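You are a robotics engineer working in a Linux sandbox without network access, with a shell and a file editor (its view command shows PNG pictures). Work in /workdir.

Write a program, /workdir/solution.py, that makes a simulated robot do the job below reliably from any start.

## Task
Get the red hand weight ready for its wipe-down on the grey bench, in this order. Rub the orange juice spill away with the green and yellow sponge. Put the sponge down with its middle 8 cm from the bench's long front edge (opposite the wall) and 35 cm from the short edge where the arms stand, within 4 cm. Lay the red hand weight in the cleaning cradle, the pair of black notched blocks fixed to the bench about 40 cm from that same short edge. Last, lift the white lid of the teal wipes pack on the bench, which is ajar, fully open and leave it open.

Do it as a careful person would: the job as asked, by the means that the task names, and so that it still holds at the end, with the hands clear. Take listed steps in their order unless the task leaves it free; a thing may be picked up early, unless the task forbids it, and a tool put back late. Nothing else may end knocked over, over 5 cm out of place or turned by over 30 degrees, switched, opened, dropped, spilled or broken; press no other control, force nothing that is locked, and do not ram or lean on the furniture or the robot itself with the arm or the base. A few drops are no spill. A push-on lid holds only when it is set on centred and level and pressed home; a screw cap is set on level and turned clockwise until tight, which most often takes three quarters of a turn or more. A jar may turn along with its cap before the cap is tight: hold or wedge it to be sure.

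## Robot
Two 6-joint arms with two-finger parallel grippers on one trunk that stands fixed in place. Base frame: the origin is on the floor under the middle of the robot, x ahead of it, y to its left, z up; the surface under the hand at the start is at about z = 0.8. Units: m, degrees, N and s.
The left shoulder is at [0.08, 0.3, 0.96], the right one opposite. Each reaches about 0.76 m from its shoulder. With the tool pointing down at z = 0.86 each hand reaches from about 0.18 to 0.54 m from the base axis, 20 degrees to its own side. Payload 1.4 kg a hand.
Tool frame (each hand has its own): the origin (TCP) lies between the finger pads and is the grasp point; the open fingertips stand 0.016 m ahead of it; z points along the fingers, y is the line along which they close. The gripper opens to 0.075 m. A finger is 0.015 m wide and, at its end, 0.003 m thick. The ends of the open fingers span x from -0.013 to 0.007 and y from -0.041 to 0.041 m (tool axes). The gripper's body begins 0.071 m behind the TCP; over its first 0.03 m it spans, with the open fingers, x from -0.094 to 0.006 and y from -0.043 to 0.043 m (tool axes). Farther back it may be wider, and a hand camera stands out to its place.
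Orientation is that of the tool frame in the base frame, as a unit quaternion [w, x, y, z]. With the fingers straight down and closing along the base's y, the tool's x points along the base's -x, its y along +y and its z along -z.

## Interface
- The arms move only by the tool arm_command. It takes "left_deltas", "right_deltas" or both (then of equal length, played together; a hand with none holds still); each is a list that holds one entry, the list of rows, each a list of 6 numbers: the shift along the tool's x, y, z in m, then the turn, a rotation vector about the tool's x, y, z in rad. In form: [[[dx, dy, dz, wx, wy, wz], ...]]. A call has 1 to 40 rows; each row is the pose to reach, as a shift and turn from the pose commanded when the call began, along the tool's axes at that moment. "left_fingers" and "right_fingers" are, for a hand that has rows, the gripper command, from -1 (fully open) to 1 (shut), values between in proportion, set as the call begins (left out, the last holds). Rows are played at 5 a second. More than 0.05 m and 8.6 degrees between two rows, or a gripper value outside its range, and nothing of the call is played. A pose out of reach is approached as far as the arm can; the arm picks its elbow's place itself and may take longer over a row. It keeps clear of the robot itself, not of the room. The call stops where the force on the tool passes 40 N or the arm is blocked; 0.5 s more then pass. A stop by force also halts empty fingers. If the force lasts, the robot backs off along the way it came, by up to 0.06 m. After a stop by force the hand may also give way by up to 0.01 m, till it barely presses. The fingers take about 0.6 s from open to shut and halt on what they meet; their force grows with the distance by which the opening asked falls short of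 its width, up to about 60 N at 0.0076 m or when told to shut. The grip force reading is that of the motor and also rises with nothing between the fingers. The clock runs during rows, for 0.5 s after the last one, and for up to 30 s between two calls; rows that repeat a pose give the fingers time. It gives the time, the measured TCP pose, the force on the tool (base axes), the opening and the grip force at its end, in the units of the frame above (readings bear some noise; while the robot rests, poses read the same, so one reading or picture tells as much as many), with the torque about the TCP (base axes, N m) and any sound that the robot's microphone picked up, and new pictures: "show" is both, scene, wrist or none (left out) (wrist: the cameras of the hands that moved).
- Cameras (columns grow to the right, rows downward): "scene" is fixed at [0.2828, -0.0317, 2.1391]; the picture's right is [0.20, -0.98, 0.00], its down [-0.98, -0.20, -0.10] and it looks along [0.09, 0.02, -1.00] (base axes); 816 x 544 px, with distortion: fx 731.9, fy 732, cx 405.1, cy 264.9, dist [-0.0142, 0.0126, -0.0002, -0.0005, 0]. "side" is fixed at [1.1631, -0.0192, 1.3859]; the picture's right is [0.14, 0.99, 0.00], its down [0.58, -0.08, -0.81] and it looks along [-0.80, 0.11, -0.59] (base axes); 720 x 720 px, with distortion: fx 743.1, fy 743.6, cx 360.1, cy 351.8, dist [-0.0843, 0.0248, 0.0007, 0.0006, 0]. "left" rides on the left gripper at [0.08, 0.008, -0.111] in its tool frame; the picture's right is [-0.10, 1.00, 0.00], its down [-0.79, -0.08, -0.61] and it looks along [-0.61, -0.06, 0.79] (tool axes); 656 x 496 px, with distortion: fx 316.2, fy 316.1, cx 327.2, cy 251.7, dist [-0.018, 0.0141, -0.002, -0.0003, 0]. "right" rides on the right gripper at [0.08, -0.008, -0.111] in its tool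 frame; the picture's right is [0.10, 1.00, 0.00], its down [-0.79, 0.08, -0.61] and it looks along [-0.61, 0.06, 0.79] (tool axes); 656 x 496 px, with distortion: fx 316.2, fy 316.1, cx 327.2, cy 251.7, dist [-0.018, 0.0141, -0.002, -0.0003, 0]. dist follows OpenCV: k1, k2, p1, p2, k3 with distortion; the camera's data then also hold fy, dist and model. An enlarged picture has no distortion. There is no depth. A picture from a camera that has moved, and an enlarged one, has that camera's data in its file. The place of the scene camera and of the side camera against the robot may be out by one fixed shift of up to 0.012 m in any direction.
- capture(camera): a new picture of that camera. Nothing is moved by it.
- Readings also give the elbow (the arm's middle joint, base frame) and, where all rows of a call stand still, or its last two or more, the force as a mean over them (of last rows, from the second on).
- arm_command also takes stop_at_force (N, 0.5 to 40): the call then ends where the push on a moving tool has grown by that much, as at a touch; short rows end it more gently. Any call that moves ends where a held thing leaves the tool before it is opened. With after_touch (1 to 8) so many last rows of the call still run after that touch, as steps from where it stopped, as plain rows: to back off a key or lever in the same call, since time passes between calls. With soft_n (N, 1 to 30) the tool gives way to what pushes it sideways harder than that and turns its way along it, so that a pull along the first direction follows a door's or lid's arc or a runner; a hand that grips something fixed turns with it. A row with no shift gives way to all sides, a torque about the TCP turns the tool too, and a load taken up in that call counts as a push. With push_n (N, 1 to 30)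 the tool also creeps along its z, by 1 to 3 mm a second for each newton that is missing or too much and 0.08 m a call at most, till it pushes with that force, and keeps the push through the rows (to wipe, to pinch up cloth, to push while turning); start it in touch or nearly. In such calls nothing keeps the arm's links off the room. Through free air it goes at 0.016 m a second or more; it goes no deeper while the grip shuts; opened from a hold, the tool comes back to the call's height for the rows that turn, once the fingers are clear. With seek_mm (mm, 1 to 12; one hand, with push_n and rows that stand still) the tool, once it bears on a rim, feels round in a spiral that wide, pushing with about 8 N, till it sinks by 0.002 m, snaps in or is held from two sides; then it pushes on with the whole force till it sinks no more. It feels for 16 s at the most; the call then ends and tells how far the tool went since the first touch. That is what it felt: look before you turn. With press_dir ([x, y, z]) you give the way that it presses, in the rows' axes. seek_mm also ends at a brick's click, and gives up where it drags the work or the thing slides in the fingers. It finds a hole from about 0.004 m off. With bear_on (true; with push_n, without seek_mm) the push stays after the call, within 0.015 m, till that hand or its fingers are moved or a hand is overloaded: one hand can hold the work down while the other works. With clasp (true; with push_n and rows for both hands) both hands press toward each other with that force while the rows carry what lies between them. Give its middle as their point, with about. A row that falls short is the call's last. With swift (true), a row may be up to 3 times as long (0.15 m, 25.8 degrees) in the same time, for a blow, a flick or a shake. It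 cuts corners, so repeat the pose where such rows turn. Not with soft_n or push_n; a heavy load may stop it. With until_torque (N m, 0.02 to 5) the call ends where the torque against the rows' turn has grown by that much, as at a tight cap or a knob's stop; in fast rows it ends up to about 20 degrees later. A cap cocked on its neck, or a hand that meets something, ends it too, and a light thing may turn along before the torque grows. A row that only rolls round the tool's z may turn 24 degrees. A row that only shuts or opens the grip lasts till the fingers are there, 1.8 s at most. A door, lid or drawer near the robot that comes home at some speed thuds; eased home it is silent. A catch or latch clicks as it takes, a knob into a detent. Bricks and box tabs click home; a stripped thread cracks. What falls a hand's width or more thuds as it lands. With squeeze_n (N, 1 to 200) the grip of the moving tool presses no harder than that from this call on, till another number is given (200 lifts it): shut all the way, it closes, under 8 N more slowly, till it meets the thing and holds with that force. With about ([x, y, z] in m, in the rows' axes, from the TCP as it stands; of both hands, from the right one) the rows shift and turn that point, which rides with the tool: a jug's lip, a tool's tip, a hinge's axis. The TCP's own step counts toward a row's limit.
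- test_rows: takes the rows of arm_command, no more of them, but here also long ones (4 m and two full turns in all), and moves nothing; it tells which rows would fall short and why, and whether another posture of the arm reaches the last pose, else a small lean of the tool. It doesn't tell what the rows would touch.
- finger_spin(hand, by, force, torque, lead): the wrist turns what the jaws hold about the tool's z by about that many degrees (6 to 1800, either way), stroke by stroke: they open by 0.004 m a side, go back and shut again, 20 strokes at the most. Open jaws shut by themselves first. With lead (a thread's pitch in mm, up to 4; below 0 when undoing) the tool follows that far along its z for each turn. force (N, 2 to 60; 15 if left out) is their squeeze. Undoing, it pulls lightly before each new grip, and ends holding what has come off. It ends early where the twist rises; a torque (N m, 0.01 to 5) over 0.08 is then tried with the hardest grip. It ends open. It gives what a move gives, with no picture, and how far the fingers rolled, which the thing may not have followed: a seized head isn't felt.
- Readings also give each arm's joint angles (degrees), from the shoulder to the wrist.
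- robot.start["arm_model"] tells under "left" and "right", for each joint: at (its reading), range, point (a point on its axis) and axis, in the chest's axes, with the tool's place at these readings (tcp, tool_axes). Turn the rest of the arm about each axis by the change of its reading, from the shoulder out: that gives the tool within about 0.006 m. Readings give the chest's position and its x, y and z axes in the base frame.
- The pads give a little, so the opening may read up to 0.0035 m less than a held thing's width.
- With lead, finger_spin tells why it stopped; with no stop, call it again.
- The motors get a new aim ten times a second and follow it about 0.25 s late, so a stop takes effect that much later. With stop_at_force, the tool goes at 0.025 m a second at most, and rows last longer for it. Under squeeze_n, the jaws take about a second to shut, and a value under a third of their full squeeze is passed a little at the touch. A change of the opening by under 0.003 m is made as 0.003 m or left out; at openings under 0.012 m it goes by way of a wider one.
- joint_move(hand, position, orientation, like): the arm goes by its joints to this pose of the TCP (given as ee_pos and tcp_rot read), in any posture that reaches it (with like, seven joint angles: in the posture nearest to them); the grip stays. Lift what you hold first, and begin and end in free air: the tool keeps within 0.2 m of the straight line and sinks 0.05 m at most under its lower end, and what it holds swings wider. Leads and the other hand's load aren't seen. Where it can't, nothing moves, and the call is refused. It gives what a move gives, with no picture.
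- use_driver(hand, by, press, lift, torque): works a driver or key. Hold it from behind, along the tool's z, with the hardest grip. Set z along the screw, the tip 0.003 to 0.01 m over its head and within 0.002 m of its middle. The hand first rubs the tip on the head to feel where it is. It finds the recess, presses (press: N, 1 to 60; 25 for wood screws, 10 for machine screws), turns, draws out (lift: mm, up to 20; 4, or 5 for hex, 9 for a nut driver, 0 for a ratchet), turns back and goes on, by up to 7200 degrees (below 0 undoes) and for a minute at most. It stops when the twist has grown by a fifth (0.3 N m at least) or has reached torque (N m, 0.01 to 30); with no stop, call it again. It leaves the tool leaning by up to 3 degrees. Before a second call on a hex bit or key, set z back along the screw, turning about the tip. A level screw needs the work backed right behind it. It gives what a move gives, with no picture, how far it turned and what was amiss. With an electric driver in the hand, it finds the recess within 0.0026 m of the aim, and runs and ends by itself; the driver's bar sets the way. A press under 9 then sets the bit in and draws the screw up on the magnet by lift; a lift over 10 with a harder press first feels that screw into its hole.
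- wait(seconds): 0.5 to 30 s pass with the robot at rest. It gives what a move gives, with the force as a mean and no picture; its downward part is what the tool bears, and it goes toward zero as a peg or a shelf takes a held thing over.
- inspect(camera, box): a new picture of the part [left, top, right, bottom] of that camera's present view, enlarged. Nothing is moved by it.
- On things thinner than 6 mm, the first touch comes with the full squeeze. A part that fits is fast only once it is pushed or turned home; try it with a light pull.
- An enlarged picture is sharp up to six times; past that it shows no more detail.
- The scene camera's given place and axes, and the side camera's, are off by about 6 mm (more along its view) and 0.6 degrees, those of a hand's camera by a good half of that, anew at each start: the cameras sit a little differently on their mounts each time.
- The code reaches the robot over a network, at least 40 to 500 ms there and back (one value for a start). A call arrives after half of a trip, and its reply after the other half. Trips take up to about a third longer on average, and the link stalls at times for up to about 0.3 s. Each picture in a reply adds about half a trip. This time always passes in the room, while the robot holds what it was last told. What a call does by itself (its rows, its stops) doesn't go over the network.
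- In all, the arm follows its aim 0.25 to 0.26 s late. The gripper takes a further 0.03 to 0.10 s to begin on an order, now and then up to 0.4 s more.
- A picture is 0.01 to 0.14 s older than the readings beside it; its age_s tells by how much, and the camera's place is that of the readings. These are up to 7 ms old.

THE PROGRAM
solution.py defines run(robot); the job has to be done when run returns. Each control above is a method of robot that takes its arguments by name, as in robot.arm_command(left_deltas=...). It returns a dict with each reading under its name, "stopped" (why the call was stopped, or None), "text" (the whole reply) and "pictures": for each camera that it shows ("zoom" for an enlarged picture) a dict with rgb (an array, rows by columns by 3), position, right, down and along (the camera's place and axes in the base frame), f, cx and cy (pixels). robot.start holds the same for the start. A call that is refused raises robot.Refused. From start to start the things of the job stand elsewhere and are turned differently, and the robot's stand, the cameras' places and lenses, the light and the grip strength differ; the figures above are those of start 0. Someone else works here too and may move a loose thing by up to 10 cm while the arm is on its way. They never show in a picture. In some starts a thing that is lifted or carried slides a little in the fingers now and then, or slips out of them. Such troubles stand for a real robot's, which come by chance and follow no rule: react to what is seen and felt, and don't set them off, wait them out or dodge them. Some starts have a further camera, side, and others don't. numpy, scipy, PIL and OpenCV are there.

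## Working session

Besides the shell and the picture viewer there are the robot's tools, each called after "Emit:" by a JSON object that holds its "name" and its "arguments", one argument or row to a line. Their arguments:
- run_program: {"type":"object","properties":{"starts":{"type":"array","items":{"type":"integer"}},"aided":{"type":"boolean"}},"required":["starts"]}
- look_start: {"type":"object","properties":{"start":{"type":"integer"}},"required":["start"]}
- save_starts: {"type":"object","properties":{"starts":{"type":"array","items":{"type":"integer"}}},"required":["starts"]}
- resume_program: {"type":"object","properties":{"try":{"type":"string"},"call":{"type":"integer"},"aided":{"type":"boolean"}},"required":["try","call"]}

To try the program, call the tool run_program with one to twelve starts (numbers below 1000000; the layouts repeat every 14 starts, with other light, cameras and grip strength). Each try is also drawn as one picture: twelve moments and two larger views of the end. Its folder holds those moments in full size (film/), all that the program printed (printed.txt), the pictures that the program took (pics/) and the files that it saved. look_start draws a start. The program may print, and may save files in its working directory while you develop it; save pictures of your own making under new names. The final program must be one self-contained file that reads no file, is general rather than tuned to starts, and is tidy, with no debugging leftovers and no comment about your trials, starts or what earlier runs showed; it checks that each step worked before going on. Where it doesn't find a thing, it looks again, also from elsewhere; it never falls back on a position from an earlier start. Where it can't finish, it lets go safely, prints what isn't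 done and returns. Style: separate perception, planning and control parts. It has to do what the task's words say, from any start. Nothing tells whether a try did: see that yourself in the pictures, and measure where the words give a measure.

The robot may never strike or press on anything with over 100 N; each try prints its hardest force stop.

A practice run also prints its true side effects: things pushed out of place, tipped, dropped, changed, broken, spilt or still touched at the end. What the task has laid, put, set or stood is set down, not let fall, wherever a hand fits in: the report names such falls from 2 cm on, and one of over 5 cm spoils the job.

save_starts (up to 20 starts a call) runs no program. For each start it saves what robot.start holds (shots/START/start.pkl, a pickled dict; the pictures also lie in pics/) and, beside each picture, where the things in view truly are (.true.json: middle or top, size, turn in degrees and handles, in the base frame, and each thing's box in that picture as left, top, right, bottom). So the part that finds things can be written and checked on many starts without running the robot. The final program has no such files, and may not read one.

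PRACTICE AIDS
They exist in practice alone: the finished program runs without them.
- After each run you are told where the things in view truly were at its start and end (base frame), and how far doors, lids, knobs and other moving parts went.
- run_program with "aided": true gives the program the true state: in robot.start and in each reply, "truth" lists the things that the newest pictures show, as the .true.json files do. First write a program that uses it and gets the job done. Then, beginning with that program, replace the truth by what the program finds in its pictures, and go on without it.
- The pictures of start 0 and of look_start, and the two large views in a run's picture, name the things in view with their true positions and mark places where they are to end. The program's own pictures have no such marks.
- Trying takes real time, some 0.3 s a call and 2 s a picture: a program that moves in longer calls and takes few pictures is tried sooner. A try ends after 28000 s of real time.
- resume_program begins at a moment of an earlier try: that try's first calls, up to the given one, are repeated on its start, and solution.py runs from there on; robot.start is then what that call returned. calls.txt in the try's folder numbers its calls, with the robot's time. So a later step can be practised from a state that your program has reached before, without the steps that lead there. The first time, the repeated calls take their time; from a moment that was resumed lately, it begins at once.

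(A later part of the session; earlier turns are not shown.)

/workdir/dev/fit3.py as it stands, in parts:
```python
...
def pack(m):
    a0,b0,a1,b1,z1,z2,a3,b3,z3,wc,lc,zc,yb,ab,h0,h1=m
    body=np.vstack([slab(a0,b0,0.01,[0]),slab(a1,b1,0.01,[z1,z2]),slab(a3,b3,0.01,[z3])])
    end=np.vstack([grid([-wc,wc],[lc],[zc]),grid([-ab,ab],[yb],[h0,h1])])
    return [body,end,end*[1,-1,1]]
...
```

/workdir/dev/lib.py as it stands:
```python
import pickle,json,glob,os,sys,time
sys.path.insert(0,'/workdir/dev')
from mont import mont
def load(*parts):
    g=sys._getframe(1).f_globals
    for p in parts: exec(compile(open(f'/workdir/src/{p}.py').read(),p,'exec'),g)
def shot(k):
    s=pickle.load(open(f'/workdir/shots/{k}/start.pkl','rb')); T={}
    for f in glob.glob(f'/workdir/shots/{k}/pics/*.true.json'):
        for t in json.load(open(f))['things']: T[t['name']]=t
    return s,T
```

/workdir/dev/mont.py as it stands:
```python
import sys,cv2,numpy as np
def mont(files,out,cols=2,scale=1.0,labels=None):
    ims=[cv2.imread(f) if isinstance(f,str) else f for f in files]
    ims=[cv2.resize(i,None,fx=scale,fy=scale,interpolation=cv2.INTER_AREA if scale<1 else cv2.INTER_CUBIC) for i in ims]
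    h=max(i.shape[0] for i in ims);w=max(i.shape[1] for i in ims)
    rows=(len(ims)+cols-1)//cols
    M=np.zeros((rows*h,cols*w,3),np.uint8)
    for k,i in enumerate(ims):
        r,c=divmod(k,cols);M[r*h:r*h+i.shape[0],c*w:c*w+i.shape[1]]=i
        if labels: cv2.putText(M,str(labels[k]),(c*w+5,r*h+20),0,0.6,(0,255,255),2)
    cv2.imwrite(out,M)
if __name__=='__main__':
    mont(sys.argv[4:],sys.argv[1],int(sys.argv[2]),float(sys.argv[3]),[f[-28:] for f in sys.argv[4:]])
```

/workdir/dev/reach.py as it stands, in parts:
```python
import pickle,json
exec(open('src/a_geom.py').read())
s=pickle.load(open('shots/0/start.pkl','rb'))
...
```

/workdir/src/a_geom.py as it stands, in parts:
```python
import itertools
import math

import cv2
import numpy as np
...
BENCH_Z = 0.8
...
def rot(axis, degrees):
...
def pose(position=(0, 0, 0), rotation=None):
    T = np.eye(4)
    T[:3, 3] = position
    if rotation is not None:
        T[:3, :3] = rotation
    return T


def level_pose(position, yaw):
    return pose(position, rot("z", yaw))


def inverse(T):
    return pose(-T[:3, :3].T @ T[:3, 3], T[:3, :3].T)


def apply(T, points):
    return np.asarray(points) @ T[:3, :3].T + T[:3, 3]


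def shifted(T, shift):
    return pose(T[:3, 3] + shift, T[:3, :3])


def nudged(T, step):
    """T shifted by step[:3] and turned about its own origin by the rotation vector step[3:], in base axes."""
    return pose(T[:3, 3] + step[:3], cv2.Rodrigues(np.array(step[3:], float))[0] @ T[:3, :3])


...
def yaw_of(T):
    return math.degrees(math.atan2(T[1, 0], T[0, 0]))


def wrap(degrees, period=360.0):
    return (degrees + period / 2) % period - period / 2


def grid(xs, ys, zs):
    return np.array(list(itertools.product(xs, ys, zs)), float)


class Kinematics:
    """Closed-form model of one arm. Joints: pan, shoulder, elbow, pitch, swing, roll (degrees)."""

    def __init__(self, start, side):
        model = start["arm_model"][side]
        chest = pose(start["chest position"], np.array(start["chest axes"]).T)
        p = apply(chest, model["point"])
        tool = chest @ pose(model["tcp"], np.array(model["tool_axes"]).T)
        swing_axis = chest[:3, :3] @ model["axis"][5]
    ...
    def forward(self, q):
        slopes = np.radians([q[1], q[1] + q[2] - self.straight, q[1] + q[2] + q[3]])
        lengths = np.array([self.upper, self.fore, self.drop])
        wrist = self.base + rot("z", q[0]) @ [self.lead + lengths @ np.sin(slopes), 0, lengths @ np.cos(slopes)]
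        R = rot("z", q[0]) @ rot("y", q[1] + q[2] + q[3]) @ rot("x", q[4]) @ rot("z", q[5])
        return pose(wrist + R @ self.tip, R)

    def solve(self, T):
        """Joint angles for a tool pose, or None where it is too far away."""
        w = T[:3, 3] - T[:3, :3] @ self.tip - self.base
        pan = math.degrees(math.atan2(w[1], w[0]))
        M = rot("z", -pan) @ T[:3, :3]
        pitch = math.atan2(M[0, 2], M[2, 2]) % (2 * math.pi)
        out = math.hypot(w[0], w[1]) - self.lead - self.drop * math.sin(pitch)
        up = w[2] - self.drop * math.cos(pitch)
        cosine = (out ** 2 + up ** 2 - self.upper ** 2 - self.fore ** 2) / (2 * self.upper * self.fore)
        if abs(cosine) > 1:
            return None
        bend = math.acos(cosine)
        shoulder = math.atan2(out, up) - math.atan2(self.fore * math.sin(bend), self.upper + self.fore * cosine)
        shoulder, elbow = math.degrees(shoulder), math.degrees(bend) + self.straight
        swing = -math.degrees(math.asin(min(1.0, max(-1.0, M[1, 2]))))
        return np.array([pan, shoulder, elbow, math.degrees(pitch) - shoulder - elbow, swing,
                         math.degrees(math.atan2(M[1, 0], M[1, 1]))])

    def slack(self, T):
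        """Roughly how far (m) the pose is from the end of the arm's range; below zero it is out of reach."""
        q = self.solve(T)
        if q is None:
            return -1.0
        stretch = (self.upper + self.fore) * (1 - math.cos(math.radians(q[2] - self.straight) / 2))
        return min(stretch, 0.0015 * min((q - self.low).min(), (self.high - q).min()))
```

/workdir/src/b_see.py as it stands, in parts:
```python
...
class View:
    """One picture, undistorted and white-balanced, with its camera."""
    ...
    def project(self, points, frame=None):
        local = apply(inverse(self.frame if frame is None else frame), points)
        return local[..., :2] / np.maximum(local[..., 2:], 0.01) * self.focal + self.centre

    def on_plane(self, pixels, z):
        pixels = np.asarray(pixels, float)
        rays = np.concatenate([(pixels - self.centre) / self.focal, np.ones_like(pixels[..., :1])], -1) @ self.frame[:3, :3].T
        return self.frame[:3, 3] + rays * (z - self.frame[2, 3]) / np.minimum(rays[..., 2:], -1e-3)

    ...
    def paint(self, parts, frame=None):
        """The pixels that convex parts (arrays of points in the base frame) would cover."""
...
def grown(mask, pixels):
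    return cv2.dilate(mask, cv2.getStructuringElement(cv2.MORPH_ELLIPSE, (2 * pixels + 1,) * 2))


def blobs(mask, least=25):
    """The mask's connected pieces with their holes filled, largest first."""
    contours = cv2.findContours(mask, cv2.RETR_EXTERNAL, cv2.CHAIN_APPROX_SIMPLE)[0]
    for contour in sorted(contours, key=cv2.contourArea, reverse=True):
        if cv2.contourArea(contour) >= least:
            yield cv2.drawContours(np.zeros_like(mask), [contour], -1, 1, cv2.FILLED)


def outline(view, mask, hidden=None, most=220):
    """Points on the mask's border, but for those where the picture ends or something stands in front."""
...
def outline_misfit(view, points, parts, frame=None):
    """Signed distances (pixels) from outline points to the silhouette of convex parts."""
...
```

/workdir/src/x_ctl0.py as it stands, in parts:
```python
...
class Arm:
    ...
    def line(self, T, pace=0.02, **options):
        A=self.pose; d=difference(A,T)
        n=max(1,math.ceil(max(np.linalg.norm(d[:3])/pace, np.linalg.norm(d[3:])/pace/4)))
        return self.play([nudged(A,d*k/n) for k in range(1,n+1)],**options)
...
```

```bash
cd /workdir; python3 - <<'EOF'
import re
s=open('src/a_geom.py').read()
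old=s[s.index('    def solve(self, T):'):]
new='''    def solve(self, T):
        """Joint angles for a tool pose, and roughly how far (m) it lies within the arm's range."""
        w = T[:3, 3] - T[:3, :3] @ self.tip - self.base
        pan = math.degrees(math.atan2(w[1], w[0]))
        M = rot("z", -pan) @ T[:3, :3]
        pitch = math.atan2(M[0, 2], M[2, 2]) % (2 * math.pi)
        out = math.hypot(w[0], w[1]) - self.lead - self.drop * math.sin(pitch)
        up = w[2] - self.drop * math.cos(pitch)
        cosine = (out ** 2 + up ** 2 - self.upper ** 2 - self.fore ** 2) / (2 * self.upper * self.fore)
        bend = math.acos(min(1.0, max(-1.0, cosine)))
        shoulder = math.atan2(out, up) - math.atan2(self.fore * math.sin(bend), self.upper + self.fore * math.cos(bend))
        shoulder, elbow = math.degrees(shoulder), math.degrees(bend) + self.straight
        swing = -math.degrees(math.asin(min(1.0, max(-1.0, M[1, 2]))))
        q = np.array([pan, shoulder, elbow, math.degrees(pitch) - shoulder - elbow, swing,
                      math.degrees(math.atan2(M[1, 0], M[1, 1]))])
        room = np.minimum(q - self.low, self.high - q)
        return q, min(self.upper + self.fore - math.hypot(out, up), 0.0015 * room.min() if bend else 0.0)

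    def raised(self, q, z):
        """The posture q with the shoulder turned up until the TCP is at least at the height z."""
        x, _, h = rot("z", -q[0]) @ (self.forward(q)[:3, 3] - self.base) - [self.lead, 0, 0]
        turn = math.asin(min(1.0, (z - self.base[2]) / math.hypot(x, h))) - math.atan2(h, x)
        return q - [0, max(0.0, math.degrees(turn)), 0, 0, 0, 0]
'''
s=s.replace(old,new)
s=s.replace('''class Kinematics:''','''def between(a, b, count):
    return np.linspace(np.asarray(a, float), np.asarray(b, float), count)


def tool_pose(position, heading, tilt, lean=0):
    """Fingers down, swung by tilt toward the heading, then by lean about the heading's line."""
    return pose(position, rot("z", heading) @ rot("x", lean) @ rot("y", 180 - tilt))


def backed(T, distance):
    """The tool pose T drawn back along its fingers."""
    return shifted(T, -distance * T[:3, 2])


class Kinematics:''')
s=s.replace("import math\n","import math\nfrom dataclasses import dataclass, replace\n")
open('src/a_geom.py','w').write(s)
EOF
cat > src/c_find.py <<'EOF'


# ---------------------------------------------------------------- perception: the things of the job

def ring(x, radius, corners):
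    angles = np.arange(corners) * 2 * np.pi / corners
    return np.c_[np.full(corners, x), radius * np.cos(angles), radius * np.sin(angles)]


def slab(half_x, half_y, radius, heights):
    """Outlines of a rounded rectangle, in order, at each of the heights."""
    angles = np.radians([quarter + step for quarter in (0, 90, 180, 270) for step in (1, 23, 45, 67, 89)])
    way = np.c_[np.cos(angles), np.sin(angles)]
    flat = np.sign(way) * [half_x - radius, half_y - radius] + radius * way
    return np.vstack([np.c_[flat, np.full(len(flat), z)] for z in heights])


@dataclass(frozen=True, eq=False)
class Shape:
    """A thing's colours, its convex parts (x is its long way) and its origin's height over the bench."""
    name: str
    colours: tuple
    parts: list
    rest: float = 0.0

    def at(self, T):
        return [apply(T, part) for part in self.parts]


HEAD = np.vstack([ring(0.046, 0.0255, 6), ring(0.0505, 0.03, 6), ring(0.078, 0.03, 6), ring(0.0826, 0.0255, 6)])
HANDLE = np.vstack([ring(x, 0.015 - 1.2 * x * x, 12) for x in (-0.05, -0.025, 0, 0.025, 0.05)])
WEIGHT = Shape("weight", ("red",), [HEAD, HEAD * [-1, 1, 1], HANDLE], 0.026)
SPONGE = Shape("sponge", ("green", "yellow"), [np.vstack([slab(0.045, 0.03, 0.008, [-0.014, 0.014]),
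                                                          slab(0.043, 0.028, 0.007, [-0.016, 0.016])])], 0.016)
PACK = Shape("pack", ("teal",), [np.vstack([slab(0.08, 0.04, 0.01, [0.001]), slab(0.082, 0.055, 0.01, [0.01, 0.028]),
                                            slab(0.07, 0.04, 0.01, [0.044]),
                                            grid([-0.111, 0.111], [-0.058, 0.058], [0.0236])])])
RAMP = np.array([(x, y, z) for x in (0.061, 0.105) for y, z in ((0, 0), (0.014, 0.004), (0.051, 0.024), (0.065, 0.019), (0.065, 0))])
CRADLE = Shape("cradle", ("black",), [RAMP * [a, b, 1] for a in (1, -1) for b in (1, -1)]
               + [grid([0.061 * a, 0.105 * a], [-0.065, 0.065], [0, 0.004]) for a in (1, -1)])
CRADLE_SEAT = 0.004
HINGE = np.array([0.0, -0.037, 0.05])
LID_RIM = slab(0.05, 0.035, 0.012, [0.003]) + [0, 0.035, 0]
LID_AJAR, LID_OPEN = 30.0, 150.0
FINGER_EDGES = np.array([[(0.008, 0.0105, -0.03), (0.008, 0, 0.015)], [(-0.004, 0, 0.015), (-0.0105, 0, 0.008)],
                         [(-0.0105, 0, 0.008), (-0.045, 0, -0.03)]])


def lid_pose(pack, angle):
    """The lid's frame: x along the hinge, y toward its tab."""
    return pack @ pose(HINGE, rot("x", angle))


def sample(image, pixels):
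    """The image's values at an array of pixel positions."""
    flat = np.asarray(pixels, np.float32).reshape(-1, pixels.shape[-2], 2)
    values = cv2.remap(image, flat[..., 0], flat[..., 1], cv2.INTER_LINEAR, borderMode=cv2.BORDER_REPLICATE)
    return values.reshape(pixels.shape[:-1] + image.shape[2:])


def pixels_of(mask):
    return np.argwhere(mask)[:, ::-1]


def footprint(view, mask, z):
    """Middle, length, width and yaw of the rectangle round a mask, laid on the plane at z."""
    points = view.on_plane(cv2.convexHull(pixels_of(mask))[:, 0], z)[:, :2]
    middle, sides, yaw = cv2.minAreaRect(points.astype(np.float32))
    return np.array(middle), max(sides), min(sides), yaw if sides[0] > sides[1] else yaw + 90


def colour_mask(view, shape):
    return cv2.morphologyEx(view.mask(*shape.colours), cv2.MORPH_CLOSE, np.ones((5, 5), np.uint8))


def shape_outline(view, shape, mask, hidden=None):
    """The outline to fit a shape to; the pack's print and lid notch its mask, so only its hull counts."""
    points = outline(view, mask, hidden)
    if shape is PACK and len(points):
        hull = cv2.convexHull(pixels_of(mask))
        points = points[[cv2.pointPolygonTest(hull, tuple(point), True) < 1.5 for point in points]]
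    return points


def robust_fit(misfit, guess):
    for scale in (20, 1):
        guess = least_squares(misfit, guess, loss="soft_l1", f_scale=scale, x_scale=0.01, max_nfev=30).x
    return guess


def fit_on_plane(view, shape, mask, guess, hidden=None):
    """The pose, shifted and turned about the vertical from a guess, that best explains the mask, and its misfit (m)."""
    points = shape_outline(view, shape, mask, hidden)
    if len(points) < 25:
        return guess, math.inf

    def moved(x):
        return nudged(guess, np.array([x[0], x[1], 0, 0, 0, x[2]]))

    T = moved(robust_fit(lambda x: np.r_[outline_misfit(view, points, shape.at(moved(x))), x / [0.02, 0.02, 0.3]], np.zeros(3)))
    pixel = np.linalg.norm(T[:3, 3] - view.frame[:3, 3]) / view.focal[0]
    return T, np.percentile(abs(outline_misfit(view, points, shape.at(T))), 75) * pixel


def find(view, shape, within):
    """The pose of a thing lying on the bench, or None. within(point) tells where it may be."""
    length, width = np.ptp(np.vstack(shape.parts), axis=0)[:2]
    best, least = None, 0.0045
    for mask in itertools.islice(blobs(colour_mask(view, shape), 150), 6):
        middle, long, wide, yaw = footprint(view, mask, BENCH_Z + 0.025)
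        if not (within(middle) and 0.8 < long / length < 1.6 and 0.6 < wide / width < 1.9):
            continue
        for turn in (0, 90) if long < 1.3 * wide else (0,):
            T, misfit = fit_on_plane(view, shape, mask, level_pose([*middle, BENCH_Z + shape.rest], yaw + turn))
            if misfit < least:
                best, least = T, misfit
    return best


def find_cradle(view):
    """The nearest pair of empty black blocks side by side; the frame's y points toward the arms."""
    blocks = [(mask, *footprint(view, mask, BENCH_Z + 0.012)) for mask in blobs(view.mask("black"), 200)]
    blocks = [block for block in blocks if 0.11 < block[2] < 0.17 and 0.035 < block[3] < 0.075]
    found = []
    for a, b in itertools.combinations(blocks, 2):
        apart = a[1] - b[1]
        if abs(np.linalg.norm(apart) - 0.166) < 0.02 and abs(wrap(a[4] - b[4], 180)) < 15:
            yaw = math.degrees(math.atan2(apart[1], apart[0])) % 180
            T, misfit = fit_on_plane(view, CRADLE, a[0] | b[0], level_pose([*(a[1] + b[1]) / 2, BENCH_Z], yaw))
            if misfit < 0.0045:
                found.append(T)
    return min(found, key=lambda T: T[0, 3], default=None)


def find_bench(view, cradle):
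    """The bench's frame at the corner of its front and short edges: x along the front edge, y out over it."""
    frame = cradle @ pose(rotation=rot("z", -90))
    distances, corner = np.arange(0.15, 0.65, 0.002), []
    for outward, along in (([-1, 0, 0], between([0, -0.1, 0], [0, 0.3, 0], 60)), ([0, 1, 0], between([-0.3, 0, 0], [0.15, 0, 0], 60))):
        points = apply(frame, distances[:, None, None] * outward + along)
        brightness = np.log(sample(view.value, view.project(points)) + 0.05)
        drop = np.median(brightness[:-8] - brightness[8:], axis=1)
        if drop.max() < 0.2:
            return None
        peak = np.flatnonzero(drop > 0.8 * drop.max())
        corner.append(distances[4 + int(np.median(peak[peak < peak[0] + 10]))] * np.array(outward))
    return frame @ pose(sum(corner))


def facing_arms(pack):
    """The pack's pose with its y, the side where the lid gapes, toward the arms."""
    return level_pose(pack[:3, 3], yaw_of(pack) % 180)


def find_spill(view, within, covered):
    """Points round the juice on the bench, with its glint; none if it is clean. covered: parts that stand in the way."""
    free = 1 - grown(view.paint(covered), 3)
    juice = view.mask("orange") & free
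    glint = (view.value > 1.45).astype(np.uint8) & free
    pieces = [piece for piece in blobs(grown(juice | glint, 1), 12) if (piece & juice).any()]
    rims = [view.on_plane(cv2.convexHull(pixels_of(piece))[:, 0], BENCH_Z) for piece in pieces]
    rims = [rim for rim in rims if within(rim.mean(axis=0)) and 0.004 < np.ptp(rim, axis=0).max() < 0.2]
    return np.vstack([rim for rim in rims if np.linalg.norm(rim.mean(axis=0) - rims[0].mean(axis=0)) < 0.1] + [np.zeros((0, 3))])


def measure_lid(view, pack):
    """The lid's angle: the one at which its rim runs along the strongest edges of the picture."""
    angles = np.arange(0.0, LID_OPEN + 7, 2)
    rim = np.vstack([between(a, b, 1 + int(np.linalg.norm(b - a) / 0.002)) for a, b in zip(LID_RIM, np.roll(LID_RIM, -1, axis=0))])
    rim = rim[rim[:, 1] > 0.02]
    outward = np.sign(rim - [0, 0.035, 0.003]) * (abs(rim - [0, 0.035, 0]) > [0.042, 0.027, 1])
    image = np.log(view.rgb + 0.1)
    strength = []
    for angle in angles:
        inside, outside = (sample(image, view.project(apply(lid_pose(pack, angle), rim + d * outward))) for d in (-0.002, 0.002))
        strength.append(np.minimum(np.linalg.norm(inside - outside, axis=1), 0.35).mean())
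    return angles[np.argmax(strength)], strength


def find_mount(view, tool, width):
    """The hand camera's true place in the tool frame, from the open fingers' edges, and how clear these were."""
    mount = inverse(tool) @ view.frame
    points, normals = [], []
    for side in (1, -1):
        edges = (FINGER_EDGES + [0, width / 2, 0]) * [1, side, 1]
        inside = view.project(edges.mean(axis=(0, 1)), mount)
        for a, b in edges:
            start, end = view.project(np.array([a, b]), mount)
            normal = (end - start)[::-1] * [1, -1] / np.linalg.norm(end - start)
            count = 2 + int(np.linalg.norm(end - start) / 4)
            points.append(between(a, b, count))
            normals += [normal * np.sign(normal @ (start - inside))] * count
    points, normals = np.vstack(points), np.array(normals)
    brightness = np.log(view.value + 0.1)
    shift = np.zeros(3)
    for step, reach in ((0.0015, 9), (0.0004, 4)):
        shifts = shift + step * grid(*[range(-reach, reach + 1)] * 3)
        pixels = view.project(points - shifts[:, None], mount)
        contrast = np.clip(sample(brightness, pixels + 2 * normals) - sample(brightness, pixels - 2 * normals), -0.1, 0.6).mean(axis=1)
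        shift = shifts[contrast.argmax()]
    return shifted(mount, shift), contrast.max()


def hand_mask(view, tool, width):
    """The pixels that the dark fingers and gripper body take up."""
    parts = [grid([-0.1, 0.012], [side * (width / 2 - 0.008), side * (width / 2 + 0.04)], [-0.08, 0.022]) for side in (1, -1)]
    parts.append(grid([-0.1, 0.01], [-0.08, 0.08], [-0.1, -0.05]))
    dark = (view.value < 0.55) & (view.saturation * view.value < 0.1)
    return grown(dark.astype(np.uint8) & view.paint([apply(tool, part) for part in parts]), 2)


def mask_near(view, shape, T, pixels):
    """The pieces of the thing's colour that lie mostly within so many pixels of where it is expected."""
    expected = grown(view.paint(shape.at(T)), pixels)
    pieces = [piece for piece in blobs(colour_mask(view, shape), 100) if (piece & expected).sum() > 0.4 * piece.sum()]
    return sum(pieces, np.zeros_like(expected))


def register(view, tool, width, shape, T):
    """The step from the believed to the true tool pose, seen by the hand camera against a thing at T; or None."""
    mount = inverse(tool) @ view.frame
    points = shape_outline(view, shape, mask_near(view, shape, T, 40), hand_mask(view, tool, width))
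    if len(points) < 40:
        return None
    parts = shape.at(T)
    spread = np.array([0.006, 0.006, 0.004, 0.015, 0.015, 0.03])
    step = robust_fit(lambda x: np.r_[outline_misfit(view, points, parts, nudged(tool, x) @ mount), x / spread], np.zeros(6))
    misfit = np.percentile(abs(outline_misfit(view, points, parts, nudged(tool, step) @ mount)), 70)
    view.misfit = misfit
    plausible = np.all(abs(step) < [0.045, 0.045, 0.03, 0.16, 0.16, 0.3])
    return step if plausible and misfit < (5 if shape is PACK else 2.5) else None
EOF
cat > dev/tfind.py <<'EOF'
from lib import *
load('a_geom','b_see','c_find')
def truepose(T):
    w=T['hand weight'];s=T['sponge'];c=np.array(s['corners']);e1=c[1]-c[0];e2=c[2]-c[1]
    e=e1 if np.linalg.norm(e1)>np.linalg.norm(e2) else e2
    return level_pose(w['centre'],w['yaw']+90),level_pose(s['centre'],math.degrees(math.atan2(e[1],e[0])))
if __name__=='__main__':
  cam=sys.argv[1]; M=pickle.load(open('dev/mount.pkl','rb'))
  for k in sorted(map(int,os.listdir('shots'))):
    s,T=shot(k); W,S=truepose(T); t0=time.time()
    if cam=='hand':
        for side in('left','right'):
            v=View(s['pictures'][side]); tl=pose(s[side+'_ee_pos'],Rotation.from_quat(np.roll(s[side+'_tcp_rot'],-1)).as_matrix())
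            m,c=find_mount(v,tl,s[side+'_width']); print(k,side,((m-inverse(tl)@v.frame)[:3,3]*1000).round(1),round(c,2),(M.get((side,k),np.zeros(3))*1000).round(1),end=' | ')
        print(); continue
    if cam not in s['pictures']: continue
    v=View(s['pictures'][cam]); C=find_cradle(v)
    if C is None: print(k,'no cradle'); continue
    c=np.array(T['right cleaning cradle']['top']); off=C[:2,3]-c[:2]; B=find_bench(v,C); out=f'{k} off {(off*1000).round()} yaw {yaw_of(C):.1f}'
    out+=f' corner {None if B is None else ((B[:2,3]-C[:2,3])*1000).round()}'
    within=lambda p:0.2<p[0]<0.9 and -0.3<p[1]<0.45; cov=[]
    for sh,G in((SPONGE,S),(WEIGHT,W),(PACK,level_pose(T['wipes pack']['centre'],90))):
        X=find(v,sh,within); out+=f' {sh.name} '+('None' if X is None else f'{((X[:2,3]-G[:2,3]-off)*1000).round()} {wrap(yaw_of(X)-yaw_of(G),180):.1f}')
        if X is not None: cov+=sh.at(X)
    if X is not None: out+=f' lid {measure_lid(v,facing_arms(X))[0]}'; cov.append(apply(lid_pose(facing_arms(X),30),LID_RIM))
    sp=find_spill(v,within,cov); out+=f' spill {((sp.min(0)+sp.max(0))[:2]*500-C[:2,3]*1000).round()} {(np.ptp(sp,axis=0)[:2]*1000).round()}' if len(sp) else ' nospill'
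    print(out,f'{time.time()-t0:.1f}s')
EOF
python3 dev/tfind.py scene; python3 dev/tfind.py side;  python3 dev/tfind.py hand
```

```text
0 off [-10.  12.] yaw 89.9 corner [-399.  399.] sponge [2. 3.] 1.3 weight [-0.  1.] -0.3 pack [-0. -2.] 0.2 lid 16.0 spill [-79. 205.] [77. 89.] 0.4s
1 off [5. 7.] yaw 90.3 corner [-308.  396.] sponge [-2.  3.] -1.2 weight [-2. -1.] 0.9 pack [-0. -2.] 0.6 lid 24.0 spill [-81. 204.] [77. 90.] 0.3s
2 off [-16.   2.] yaw 90.1 corner [-401.  401.] sponge [1. 4.] -1.0 weight [-1.  2.] -0.1 pack [-1. -1.] 0.3 lid 64.0 spill [-80. 205.] [76. 89.] 0.2s
3 off [-13.  -0.] yaw 89.4 corner [-298.  401.] sponge [6. 2.] -0.3 weight [4. 4.] -0.3 pack [2. 1.] -0.4 lid 16.0 spill [-76. 204.] [75. 88.] 0.3s
4 off [16.  6.] yaw 90.6 corner [-404.  394.] sponge [-2.  1.] 2.1 weight [-4. -1.] 0.3 pack [-0. -2.] 0.8 lid 10.0 spill [-81. 203.] [76. 88.] 0.4s
5 off [-1. -0.] yaw 89.9 corner [-401.  401.] sponge [2. 7.] -1.8 weight [-0.  5.] -0.3 pack [-1.  0.] -0.4 lid 14.0 spill [-78. 206.] [76. 88.] 0.2s
6 off [  1. -21.] yaw 90.1 corner [-401.  403.] sponge [2. 4.] 0.4 weight [-0.  4.] -0.0 pack [-1.  1.] -0.0 lid 62.0 spill [-79. 205.] [76. 89.] 0.2s
7 off [ 5. -2.] yaw 90.0 corner [-400.  400.] sponge [1. 4.] 0.2 weight [-1.  5.] 0.3 pack [-0.  0.] -0.0 lid 12.0 spill [-78. 205.] [76. 88.] 0.2s
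8 off [ -5. -10.] yaw 90.7 corner [-429.  391.] sponge [-4.  2.] -1.5 weight [-3.  0.] 0.3 pack [ 1. -3.] 0.2 lid 22.0 spill [-81. 204.] [77. 89.] 0.2s
9 off [-3.  6.] yaw 90.2 corner [-407.  403.] sponge None weight [-6.  4.] -0.1 pack [-4.  1.] 0.5 lid 114.0 spill [-82. 207.] [78. 91.] 0.4s
10 off [5. 4.] yaw 90.0 corner [-396.  394.] sponge [ 2. -1.] -0.1 weight None pack [ 3. -1.] -0.3 lid 20.0 spill [-78. 202.] [77. 89.] 0.2s
11 off [-3.  0.] yaw 90.2 corner [-299.  395.] sponge [1. 0.] -2.9 weight None pack [ 2. -1.] -0.4 lid 22.0 spill [-79. 204.] [76. 88.] 0.2s
12 off [ 29. -14.] yaw 89.7 corner [-434.  406.] sponge None weight [-5.  6.] 0.1 pack [-5.  1.] -0.6 lid 8.0 spill [-80. 208.] [78. 90.] 0.2s
13 off [ 1. -2.] yaw 90.1 corner [-399.  395.] sponge [2. 1.] 0.6 weight [1. 1.] 0.4 pack [ 1. -1.] 0.1 lid 20.0 spill [-78. 204.] [77. 89.] 0.3s
14 off [-3.  1.] yaw 90.1 corner [-303.  393.] sponge [0. 1.] 2.7 weight [ 0. -1.] -0.2 pack [ 1. -2.] 0.3 lid 26.0 spill [-79. 203.] [75. 87.] 0.2s
15 off [ -1. -11.] yaw 90.0 corner [-400.  402.] sponge [1. 2.] -1.5 weight [-0.  1.] 0.4 pack [ 1. -0.] 0.1 lid 12.0 spill [-79. 204.] [75. 87.] 0.2s
16 off [10. 19.] yaw 90.2 corner [-403.  399.] sponge [-0.  6.] -1.0 weight [-3.  2.] 0.0 pack [-2. -2.] 0.2 lid 12.0 spill [-80. 205.] [77. 89.] 0.2s
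17 off [ 0. -1.] yaw 90.0 corner [-398.  396.] sponge [2. 2.] -0.2 weight [2. 2.] 0.2 pack [ 2. -1.] -0.2 lid 14.0 spill [-78. 204.] [75. 88.] 0.2s
18 off [-2.  1.] yaw 90.2 corner [-305.  399.] sponge [-0.  5.] -0.8 weight [-2.  2.] -0.1 pack [-1. -2.] 0.2 lid 90.0 spill [-80. 205.] [77. 89.] 0.2s
19 off [-6. 17.] yaw 89.9 corner [-399.  399.] sponge [2. 5.] 0.6 weight [0. 3.] 0.1 pack [-0.  0.] -0.0 lid 92.0 spill [-78. 205.] [75. 88.] 0.2s
0 off [-2. -5.] yaw 90.2 corner [-507.  393.] sponge [1. 0.] 2.1 weight [ 1. -1.] -0.1 pack [ 1. -2.] -0.1 lid 64.0 spill [-80. 203.] [75. 86.] 0.3s
1 off [ 5. -8.] yaw 90.1 corner [-403.  397.] sponge [-1.  4.] -0.8 weight [-4.  2.] 0.3 pack [-2. -3.] -0.1 lid 42.0 spill [-82. 206.] [77. 89.] 0.3s
2 off [ 4. -1.] yaw 89.7 corner [-398.  398.] sponge [2. 3.] -4.7 weight [-0.  4.] -0.4 pack [-1. -1.] -0.7 lid 54.0 spill [-79. 205.] [76. 88.] 0.3s
3 off [-2.  2.] yaw 89.9 corner [-397.  411.] sponge [1. 2.] -3.4 weight [-4.  3.] -0.4 pack [-1.  1.] 0.3 lid 48.0 spill [-81. 205.] [76. 88.] 0.3s
4 off [-6.  8.] yaw 90.5 corner [-519.  396.] sponge None weight [-9.  3.] 0.1 pack [-2. -2.] 0.7 lid 52.0 spill [-84. 205.] [76. 88.] 0.3s
5 off [-9. -4.] yaw 90.3 corner [-404.  396.] sponge [-3.  4.] -2.4 weight [-5.  2.] 0.7 pack [-2. -1.] -0.1 lid 58.0 spill [-82. 205.] [77. 88.] 0.3s
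6 off [-1.  0.] yaw 89.7 corner [-392.  394.] sponge [2. 1.] -0.6 weight [2. 2.] 0.2 pack [2. 1.] 0.4 lid 44.0 spill [-79. 203.] [74. 87.] 0.2s
7 off [11. -2.] yaw 90.2 corner [-399.  393.] sponge [-1.  1.] 3.7 weight [-1.  1.] 0.8 pack [-0.  0.] 0.6 lid 20.0 spill [-81. 203.] [75. 87.] 0.3s
8 off [-6.  6.] yaw 90.2 corner [-563.  396.] sponge [-2.  2.] 4.1 weight [-5.  3.] 0.3 pack [-1. -3.] 0.2 lid 52.0 spill [-82. 205.] [78. 89.] 0.3s
9 off [-1. -5.] yaw 90.4 corner [-403.  431.] sponge [-3.  0.] 2.2 weight [-3.  0.] 0.4 pack [-1. -0.] 0.7 lid 90.0 spill [-81. 204.] [79. 90.] 0.3s
10 off [ 8. -8.] yaw 89.9 corner [-395.  407.] sponge [2. 2.] -0.8 weight [2. 2.] -0.1 pack [-0.  2.] 0.4 lid 44.0 spill [-79. 204.] [76. 88.] 0.3s
11 off [-0. -7.] yaw 90.1 corner [-401.  407.] sponge [-0.  1.] -4.0 weight [-1.  3.] 0.2 pack [-1.  1.] 0.4 lid 88.0 spill [-81. 204.] [75. 88.] 0.3s
12 off [1. 7.] yaw 89.9 corner [-561.  397.] sponge [-1.  4.] -3.2 weight [-2.  2.] -0.0 pack [-1. -1.] 0.0 lid 52.0 spill [-80. 205.] [76. 88.] 0.3s
13 off [7. 5.] yaw 89.8 corner [-394.  398.] sponge [1. 0.] -2.6 weight [3. 3.] 0.2 pack [1. 1.] -0.2 lid 36.0 spill [-78. 204.] [76. 89.] 0.3s
14 off [-19.   1.] yaw 90.5 corner [-404.  396.] sponge [-4.  5.] -0.2 weight [-6.  2.] -0.3 pack [-3. -5.] 0.2 lid 88.0 spill [-83. 206.] [77. 89.] 0.3s
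15 no cradle
16 off [-5.  1.] yaw 90.0 corner [-570.  398.] sponge [-2.  5.] -4.4 weight [-5.  6.] 0.2 pack [-3. -2.] -0.3 lid 100.0 spill [-82. 206.] [77. 88.] 0.3s
17 off [ 6. -7.] yaw 89.9 corner [-400.  398.] sponge [0. 4.] 0.2 weight [-2.  2.] -0.2 pack [-1.  2.] 0.6 lid 16.0 spill [-80. 205.] [76. 89.] 0.3s
18 off [ 2. -0.] yaw 89.9 corner [-397.  397.] sponge [1. 1.] -0.3 weight [-0.  1.] -1.0 pack [ 1. -1.] -0.4 lid 40.0 spill [-80. 204.] [76. 87.] 0.3s
19 off [-14.   5.] yaw 90.3 corner [-576.  399.] sponge [-5.  6.] -4.8 weight [-10.   5.] 0.4 pack [-4. -4.] -0.1 lid 50.0 spill [-84. 207.] [78. 88.] 0.3s
0 left [0.7 0.  3.4] 0.51 [1.3 0.1 2.1] | 0 right [2.2 4.1 4.6] 0.53 [3.1 4.3 3.3] | 
1 left [-7.9 -1.5  9. ] 0.49 [0. 0. 0.] | 1 right [-0.8  0.4  1.2] 0.54 [0. 0. 0.] | 
2 left [-5.3  4.1 10.2] 0.49 [-4.8  4.2  8.5] | 2 right [-6.4  2.6  2.3] 0.41 [-6.3  2.6  2.5] | 
3 left [ 1.1 -1.1  0.8] 0.51 [ 1.7 -1.2 -0.7] | 3 right [1.9 1.9 2.9] 0.44 [2.2 1.8 3. ] | 
4 left [ 4.1 -0.7  1.9] 0.49 [ 3.6 -0.5  1. ] | 4 right [0.  1.9 1.8] 0.53 [0. 0. 0.] | 
5 left [-1.1  3.4  5.9] 0.48 [-1.   3.1  6.5] | 5 right [-6.8  1.9  9.1] 0.36 [0. 0. 0.] | 
6 left [-5.3  0.   0.8] 0.51 [-4.7  0.1 -0.2] | 6 right [-1.1 -3.4  5.9] 0.42 [-2.7 -1.6 11.2] | 
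7 left [-3.4  2.6  3.4] 0.5 [-2.8  2.6  1.9] | 7 right [-1.5 -0.4  1.2] 0.49 [0. 0. 0.] | 
8 left [ 1.5  1.1 -0.7] 0.52 [ 2.2  1.3 -2.7] | 8 right [-4.5  0.4  9. ] 0.53 [-4.4  0.3  8. ] | 
9 left [1.1 2.6 3.1] 0.51 [1.5 2.3 2.9] | 9 right [-5.6  6.   7.1] 0.54 [0. 0. 0.] | 
10 left [-1.5  3.   6. ] 0.46 [-0.1  2.8  1.1] | 10 right [-5.3  0.4 12.1] 0.37 [0. 0. 0.] | 
11 left [-0.7  0.4  2.9] 0.49 [-0.8  0.3  0.8] | 11 right [-5.3  0.4  3.1] 0.39 [0. 0. 0.] | 
12 left [ 2.2  4.1 -0.3] 0.48 [ 2.3  4.  -1.2] | 12 right [-4.9  0.   4.9] 0.44 [0. 0. 0.] | 
13 left [2.3 4.5 2.6] 0.52 [2.7 4.4 1.7] | 13 right [-1.9  0.   1.5] 0.54 [-1.4  0.1  2.3] | 
14 left [-1.5  3.   1.5] 0.5 [-1.2  3.   0.6] | 14 right [ 3.8  0.  -3.1] 0.53 [0. 0. 0.] | 
15 left [-1.5 -1.1  5.6] 0.5 [0. 0. 0.] | 15 right [-1.5 -1.1 -0.4] 0.54 [0. 0. 0.] | 
16 left [-0.4  1.1  1.2] 0.52 [0.1 1.2 0. ] | 16 right [-0.4  1.9  2.3] 0.4 [0. 0. 0.] | 
17 left [-3.4 -1.1 -0.8] 0.51 [-2.9 -1.4 -1.4] | 17 right [1.1 5.6 0.1] 0.47 [ 1.7  5.6 -0.4] | 
18 left [-0.4  2.6  1.6] 0.44 [-1.   3.  -0.5] | 18 right [-4.9  0.   6.1] 0.48 [0. 0. 0.] | 
19 left [1.9 3.4 0.3] 0.5 [2.  3.2 0.1] | 19 right [ 3.7 -1.5 -1.4] 0.38 [ 3.3 -0.5  1. ] | 
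```

```bash
cd /workdir; cat > dev/t2.py <<'EOF'
from tfind import *
np.set_printoptions(linewidth=220,suppress=True)
for k in (1,3,8,12,11):
    s,T=shot(k); v=View(s['pictures']['scene']); C=find_cradle(v); frame=C@pose(rotation=rot('z',-90))
    d=np.arange(0.28,0.48,0.006); pts=apply(frame,d[:,None,None]*[-1,0,0]+between([0,-.1,0],[0,.3,0],60))
    print(k,(np.percentile(sample(v.value,v.project(pts)),75,axis=1)*100).round().astype(int))
s,T=shot(9); v=View(s['pictures']['scene']); ims=[]
for m in blobs(colour_mask(v,SPONGE),150):
    f=footprint(v,m,0.825); print(f, fit_on_plane(v,SPONGE,m,level_pose([*f[0],.816],f[3]))[1])
for k in (9,2,5):
    s,T=shot(k); v=View(s['pictures']['scene'])
    x,y=v.project(np.array(T['sponge']['centre'])).astype(int); im=np.clip(v.rgb[...,::-1]*150,0,255).astype('u1').copy(); a=im.copy(); cv2.drawContours(im,cv2.findContours(colour_mask(v,SPONGE),0,1)[0],-1,(0,0,255))
    ims+=[cv2.resize(i[y-50:y+50,x-50:x+50],None,fx=4,fy=4) for i in(a,im)]
for k in(9,10):
    for e in pickle.load(open(f'runs/007_start{k}/log.pkl','rb')):
        if e['tag']=='lid' and e['cam']!='right':
            v=View(e['pic']); P=find(v,PACK,lambda p:True); t={t['name']:t for t in e['truth']}
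            if P is None: print('nopack'); continue
            P=facing_arms(P); a,st=measure_lid(v,P); print(k,e['cam'],t.get('bench wipes pack lid',{}).get('now'),a,(np.array(st[45::2])*100).round().astype(int))
            if e['cam']=='scene':
                im=np.clip(v.rgb[...,::-1]*150,0,255).astype('u1').copy(); cv2.polylines(im,[v.project(apply(lid_pose(P,t['bench wipes pack lid']['now']),LID_RIM)).round().astype('i4')],True,(0,0,255)); x,y=v.project(P[:3,3]).astype(int); ims.append(im[max(0,y-200):y+200,x-200:x+200])
mont(ims,'dev/m1.png',4,1)
EOF
python3 dev/t2.py
```

```text
1 [112 117 105 115 105  84  79  81  86  88  92  96  96  95  97  96  96  96  95  95  66  49  48  48  49  50  52  52  52  51  51  50  49  49]
3 [ 97 107 107 110  86  77  75  80  85  85  88  91  91  91  91  91  90  89  89  89  49  46  47  47  49  49  49  50  50  50  51  51  51  50]
8 [106 112 105  96  89  88  88  86  88  89  91  93  94  94  94  94  95  94  95  94  65  49  59  59  53  14  21  22  22  25  25  25  25  27]
12 [104 109 116 101  93  91  89  89  89  93  96  97  99 101 102 102 101 102 101 101 100  84  49  67  68  68  59  24  26  30  32  31  31  33]
11 [103 108  98  95  93  91  91  95  96  96  96  97  97  96  96  95  96  95  94  94  57  62  67  52  18  27  27  28  29  30  31  32  32  34]
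(array([0.37805954, 0.17554066]), 0.10013645142316818, 0.07995860278606415, 61.0650634765625) 0.004813923880987094
9 side 58.0 22.0 [ 9 11 18 17 16 18 14  9 14 11  8 13 10  5  9 10 22]
nopack
9 side 108.6 156.0 [13 12 11 12 12 10 11 12 15 11 13 16 13  7  9 11 22]
9 side 126.2 58.0 [17 14 14 10 12 14 14 10 13  4 17 18 22 18 12 14 23]
9 side 138.6 142.0 [15 15 11 13 13 16 15 11 13 11  9  7  5 25  9 13 21]
nopack
10 side 59.5 36.0 [13 11 21 19 18 17 17 15 12 11  8 13 10  5  9 11 23]
10 side 81.9 68.0 [ 7 12 14 10 21 19 16 17 12 17 10 14  9  5  9 11 23]
10 side 115.1 110.0 [18 12 12 10  8 23  7 12 12 12 13 17 13  7  9 11 23]
10 side 131.8 154.0 [18 14 17 14 14 14 13 14 17  7  5 22 16 11  8 17 26]
nopack
10 scene 149.8 6.0 [14 14 13 13 12 12 12 11 11 13 26 28 27 21 17 26 28]
```

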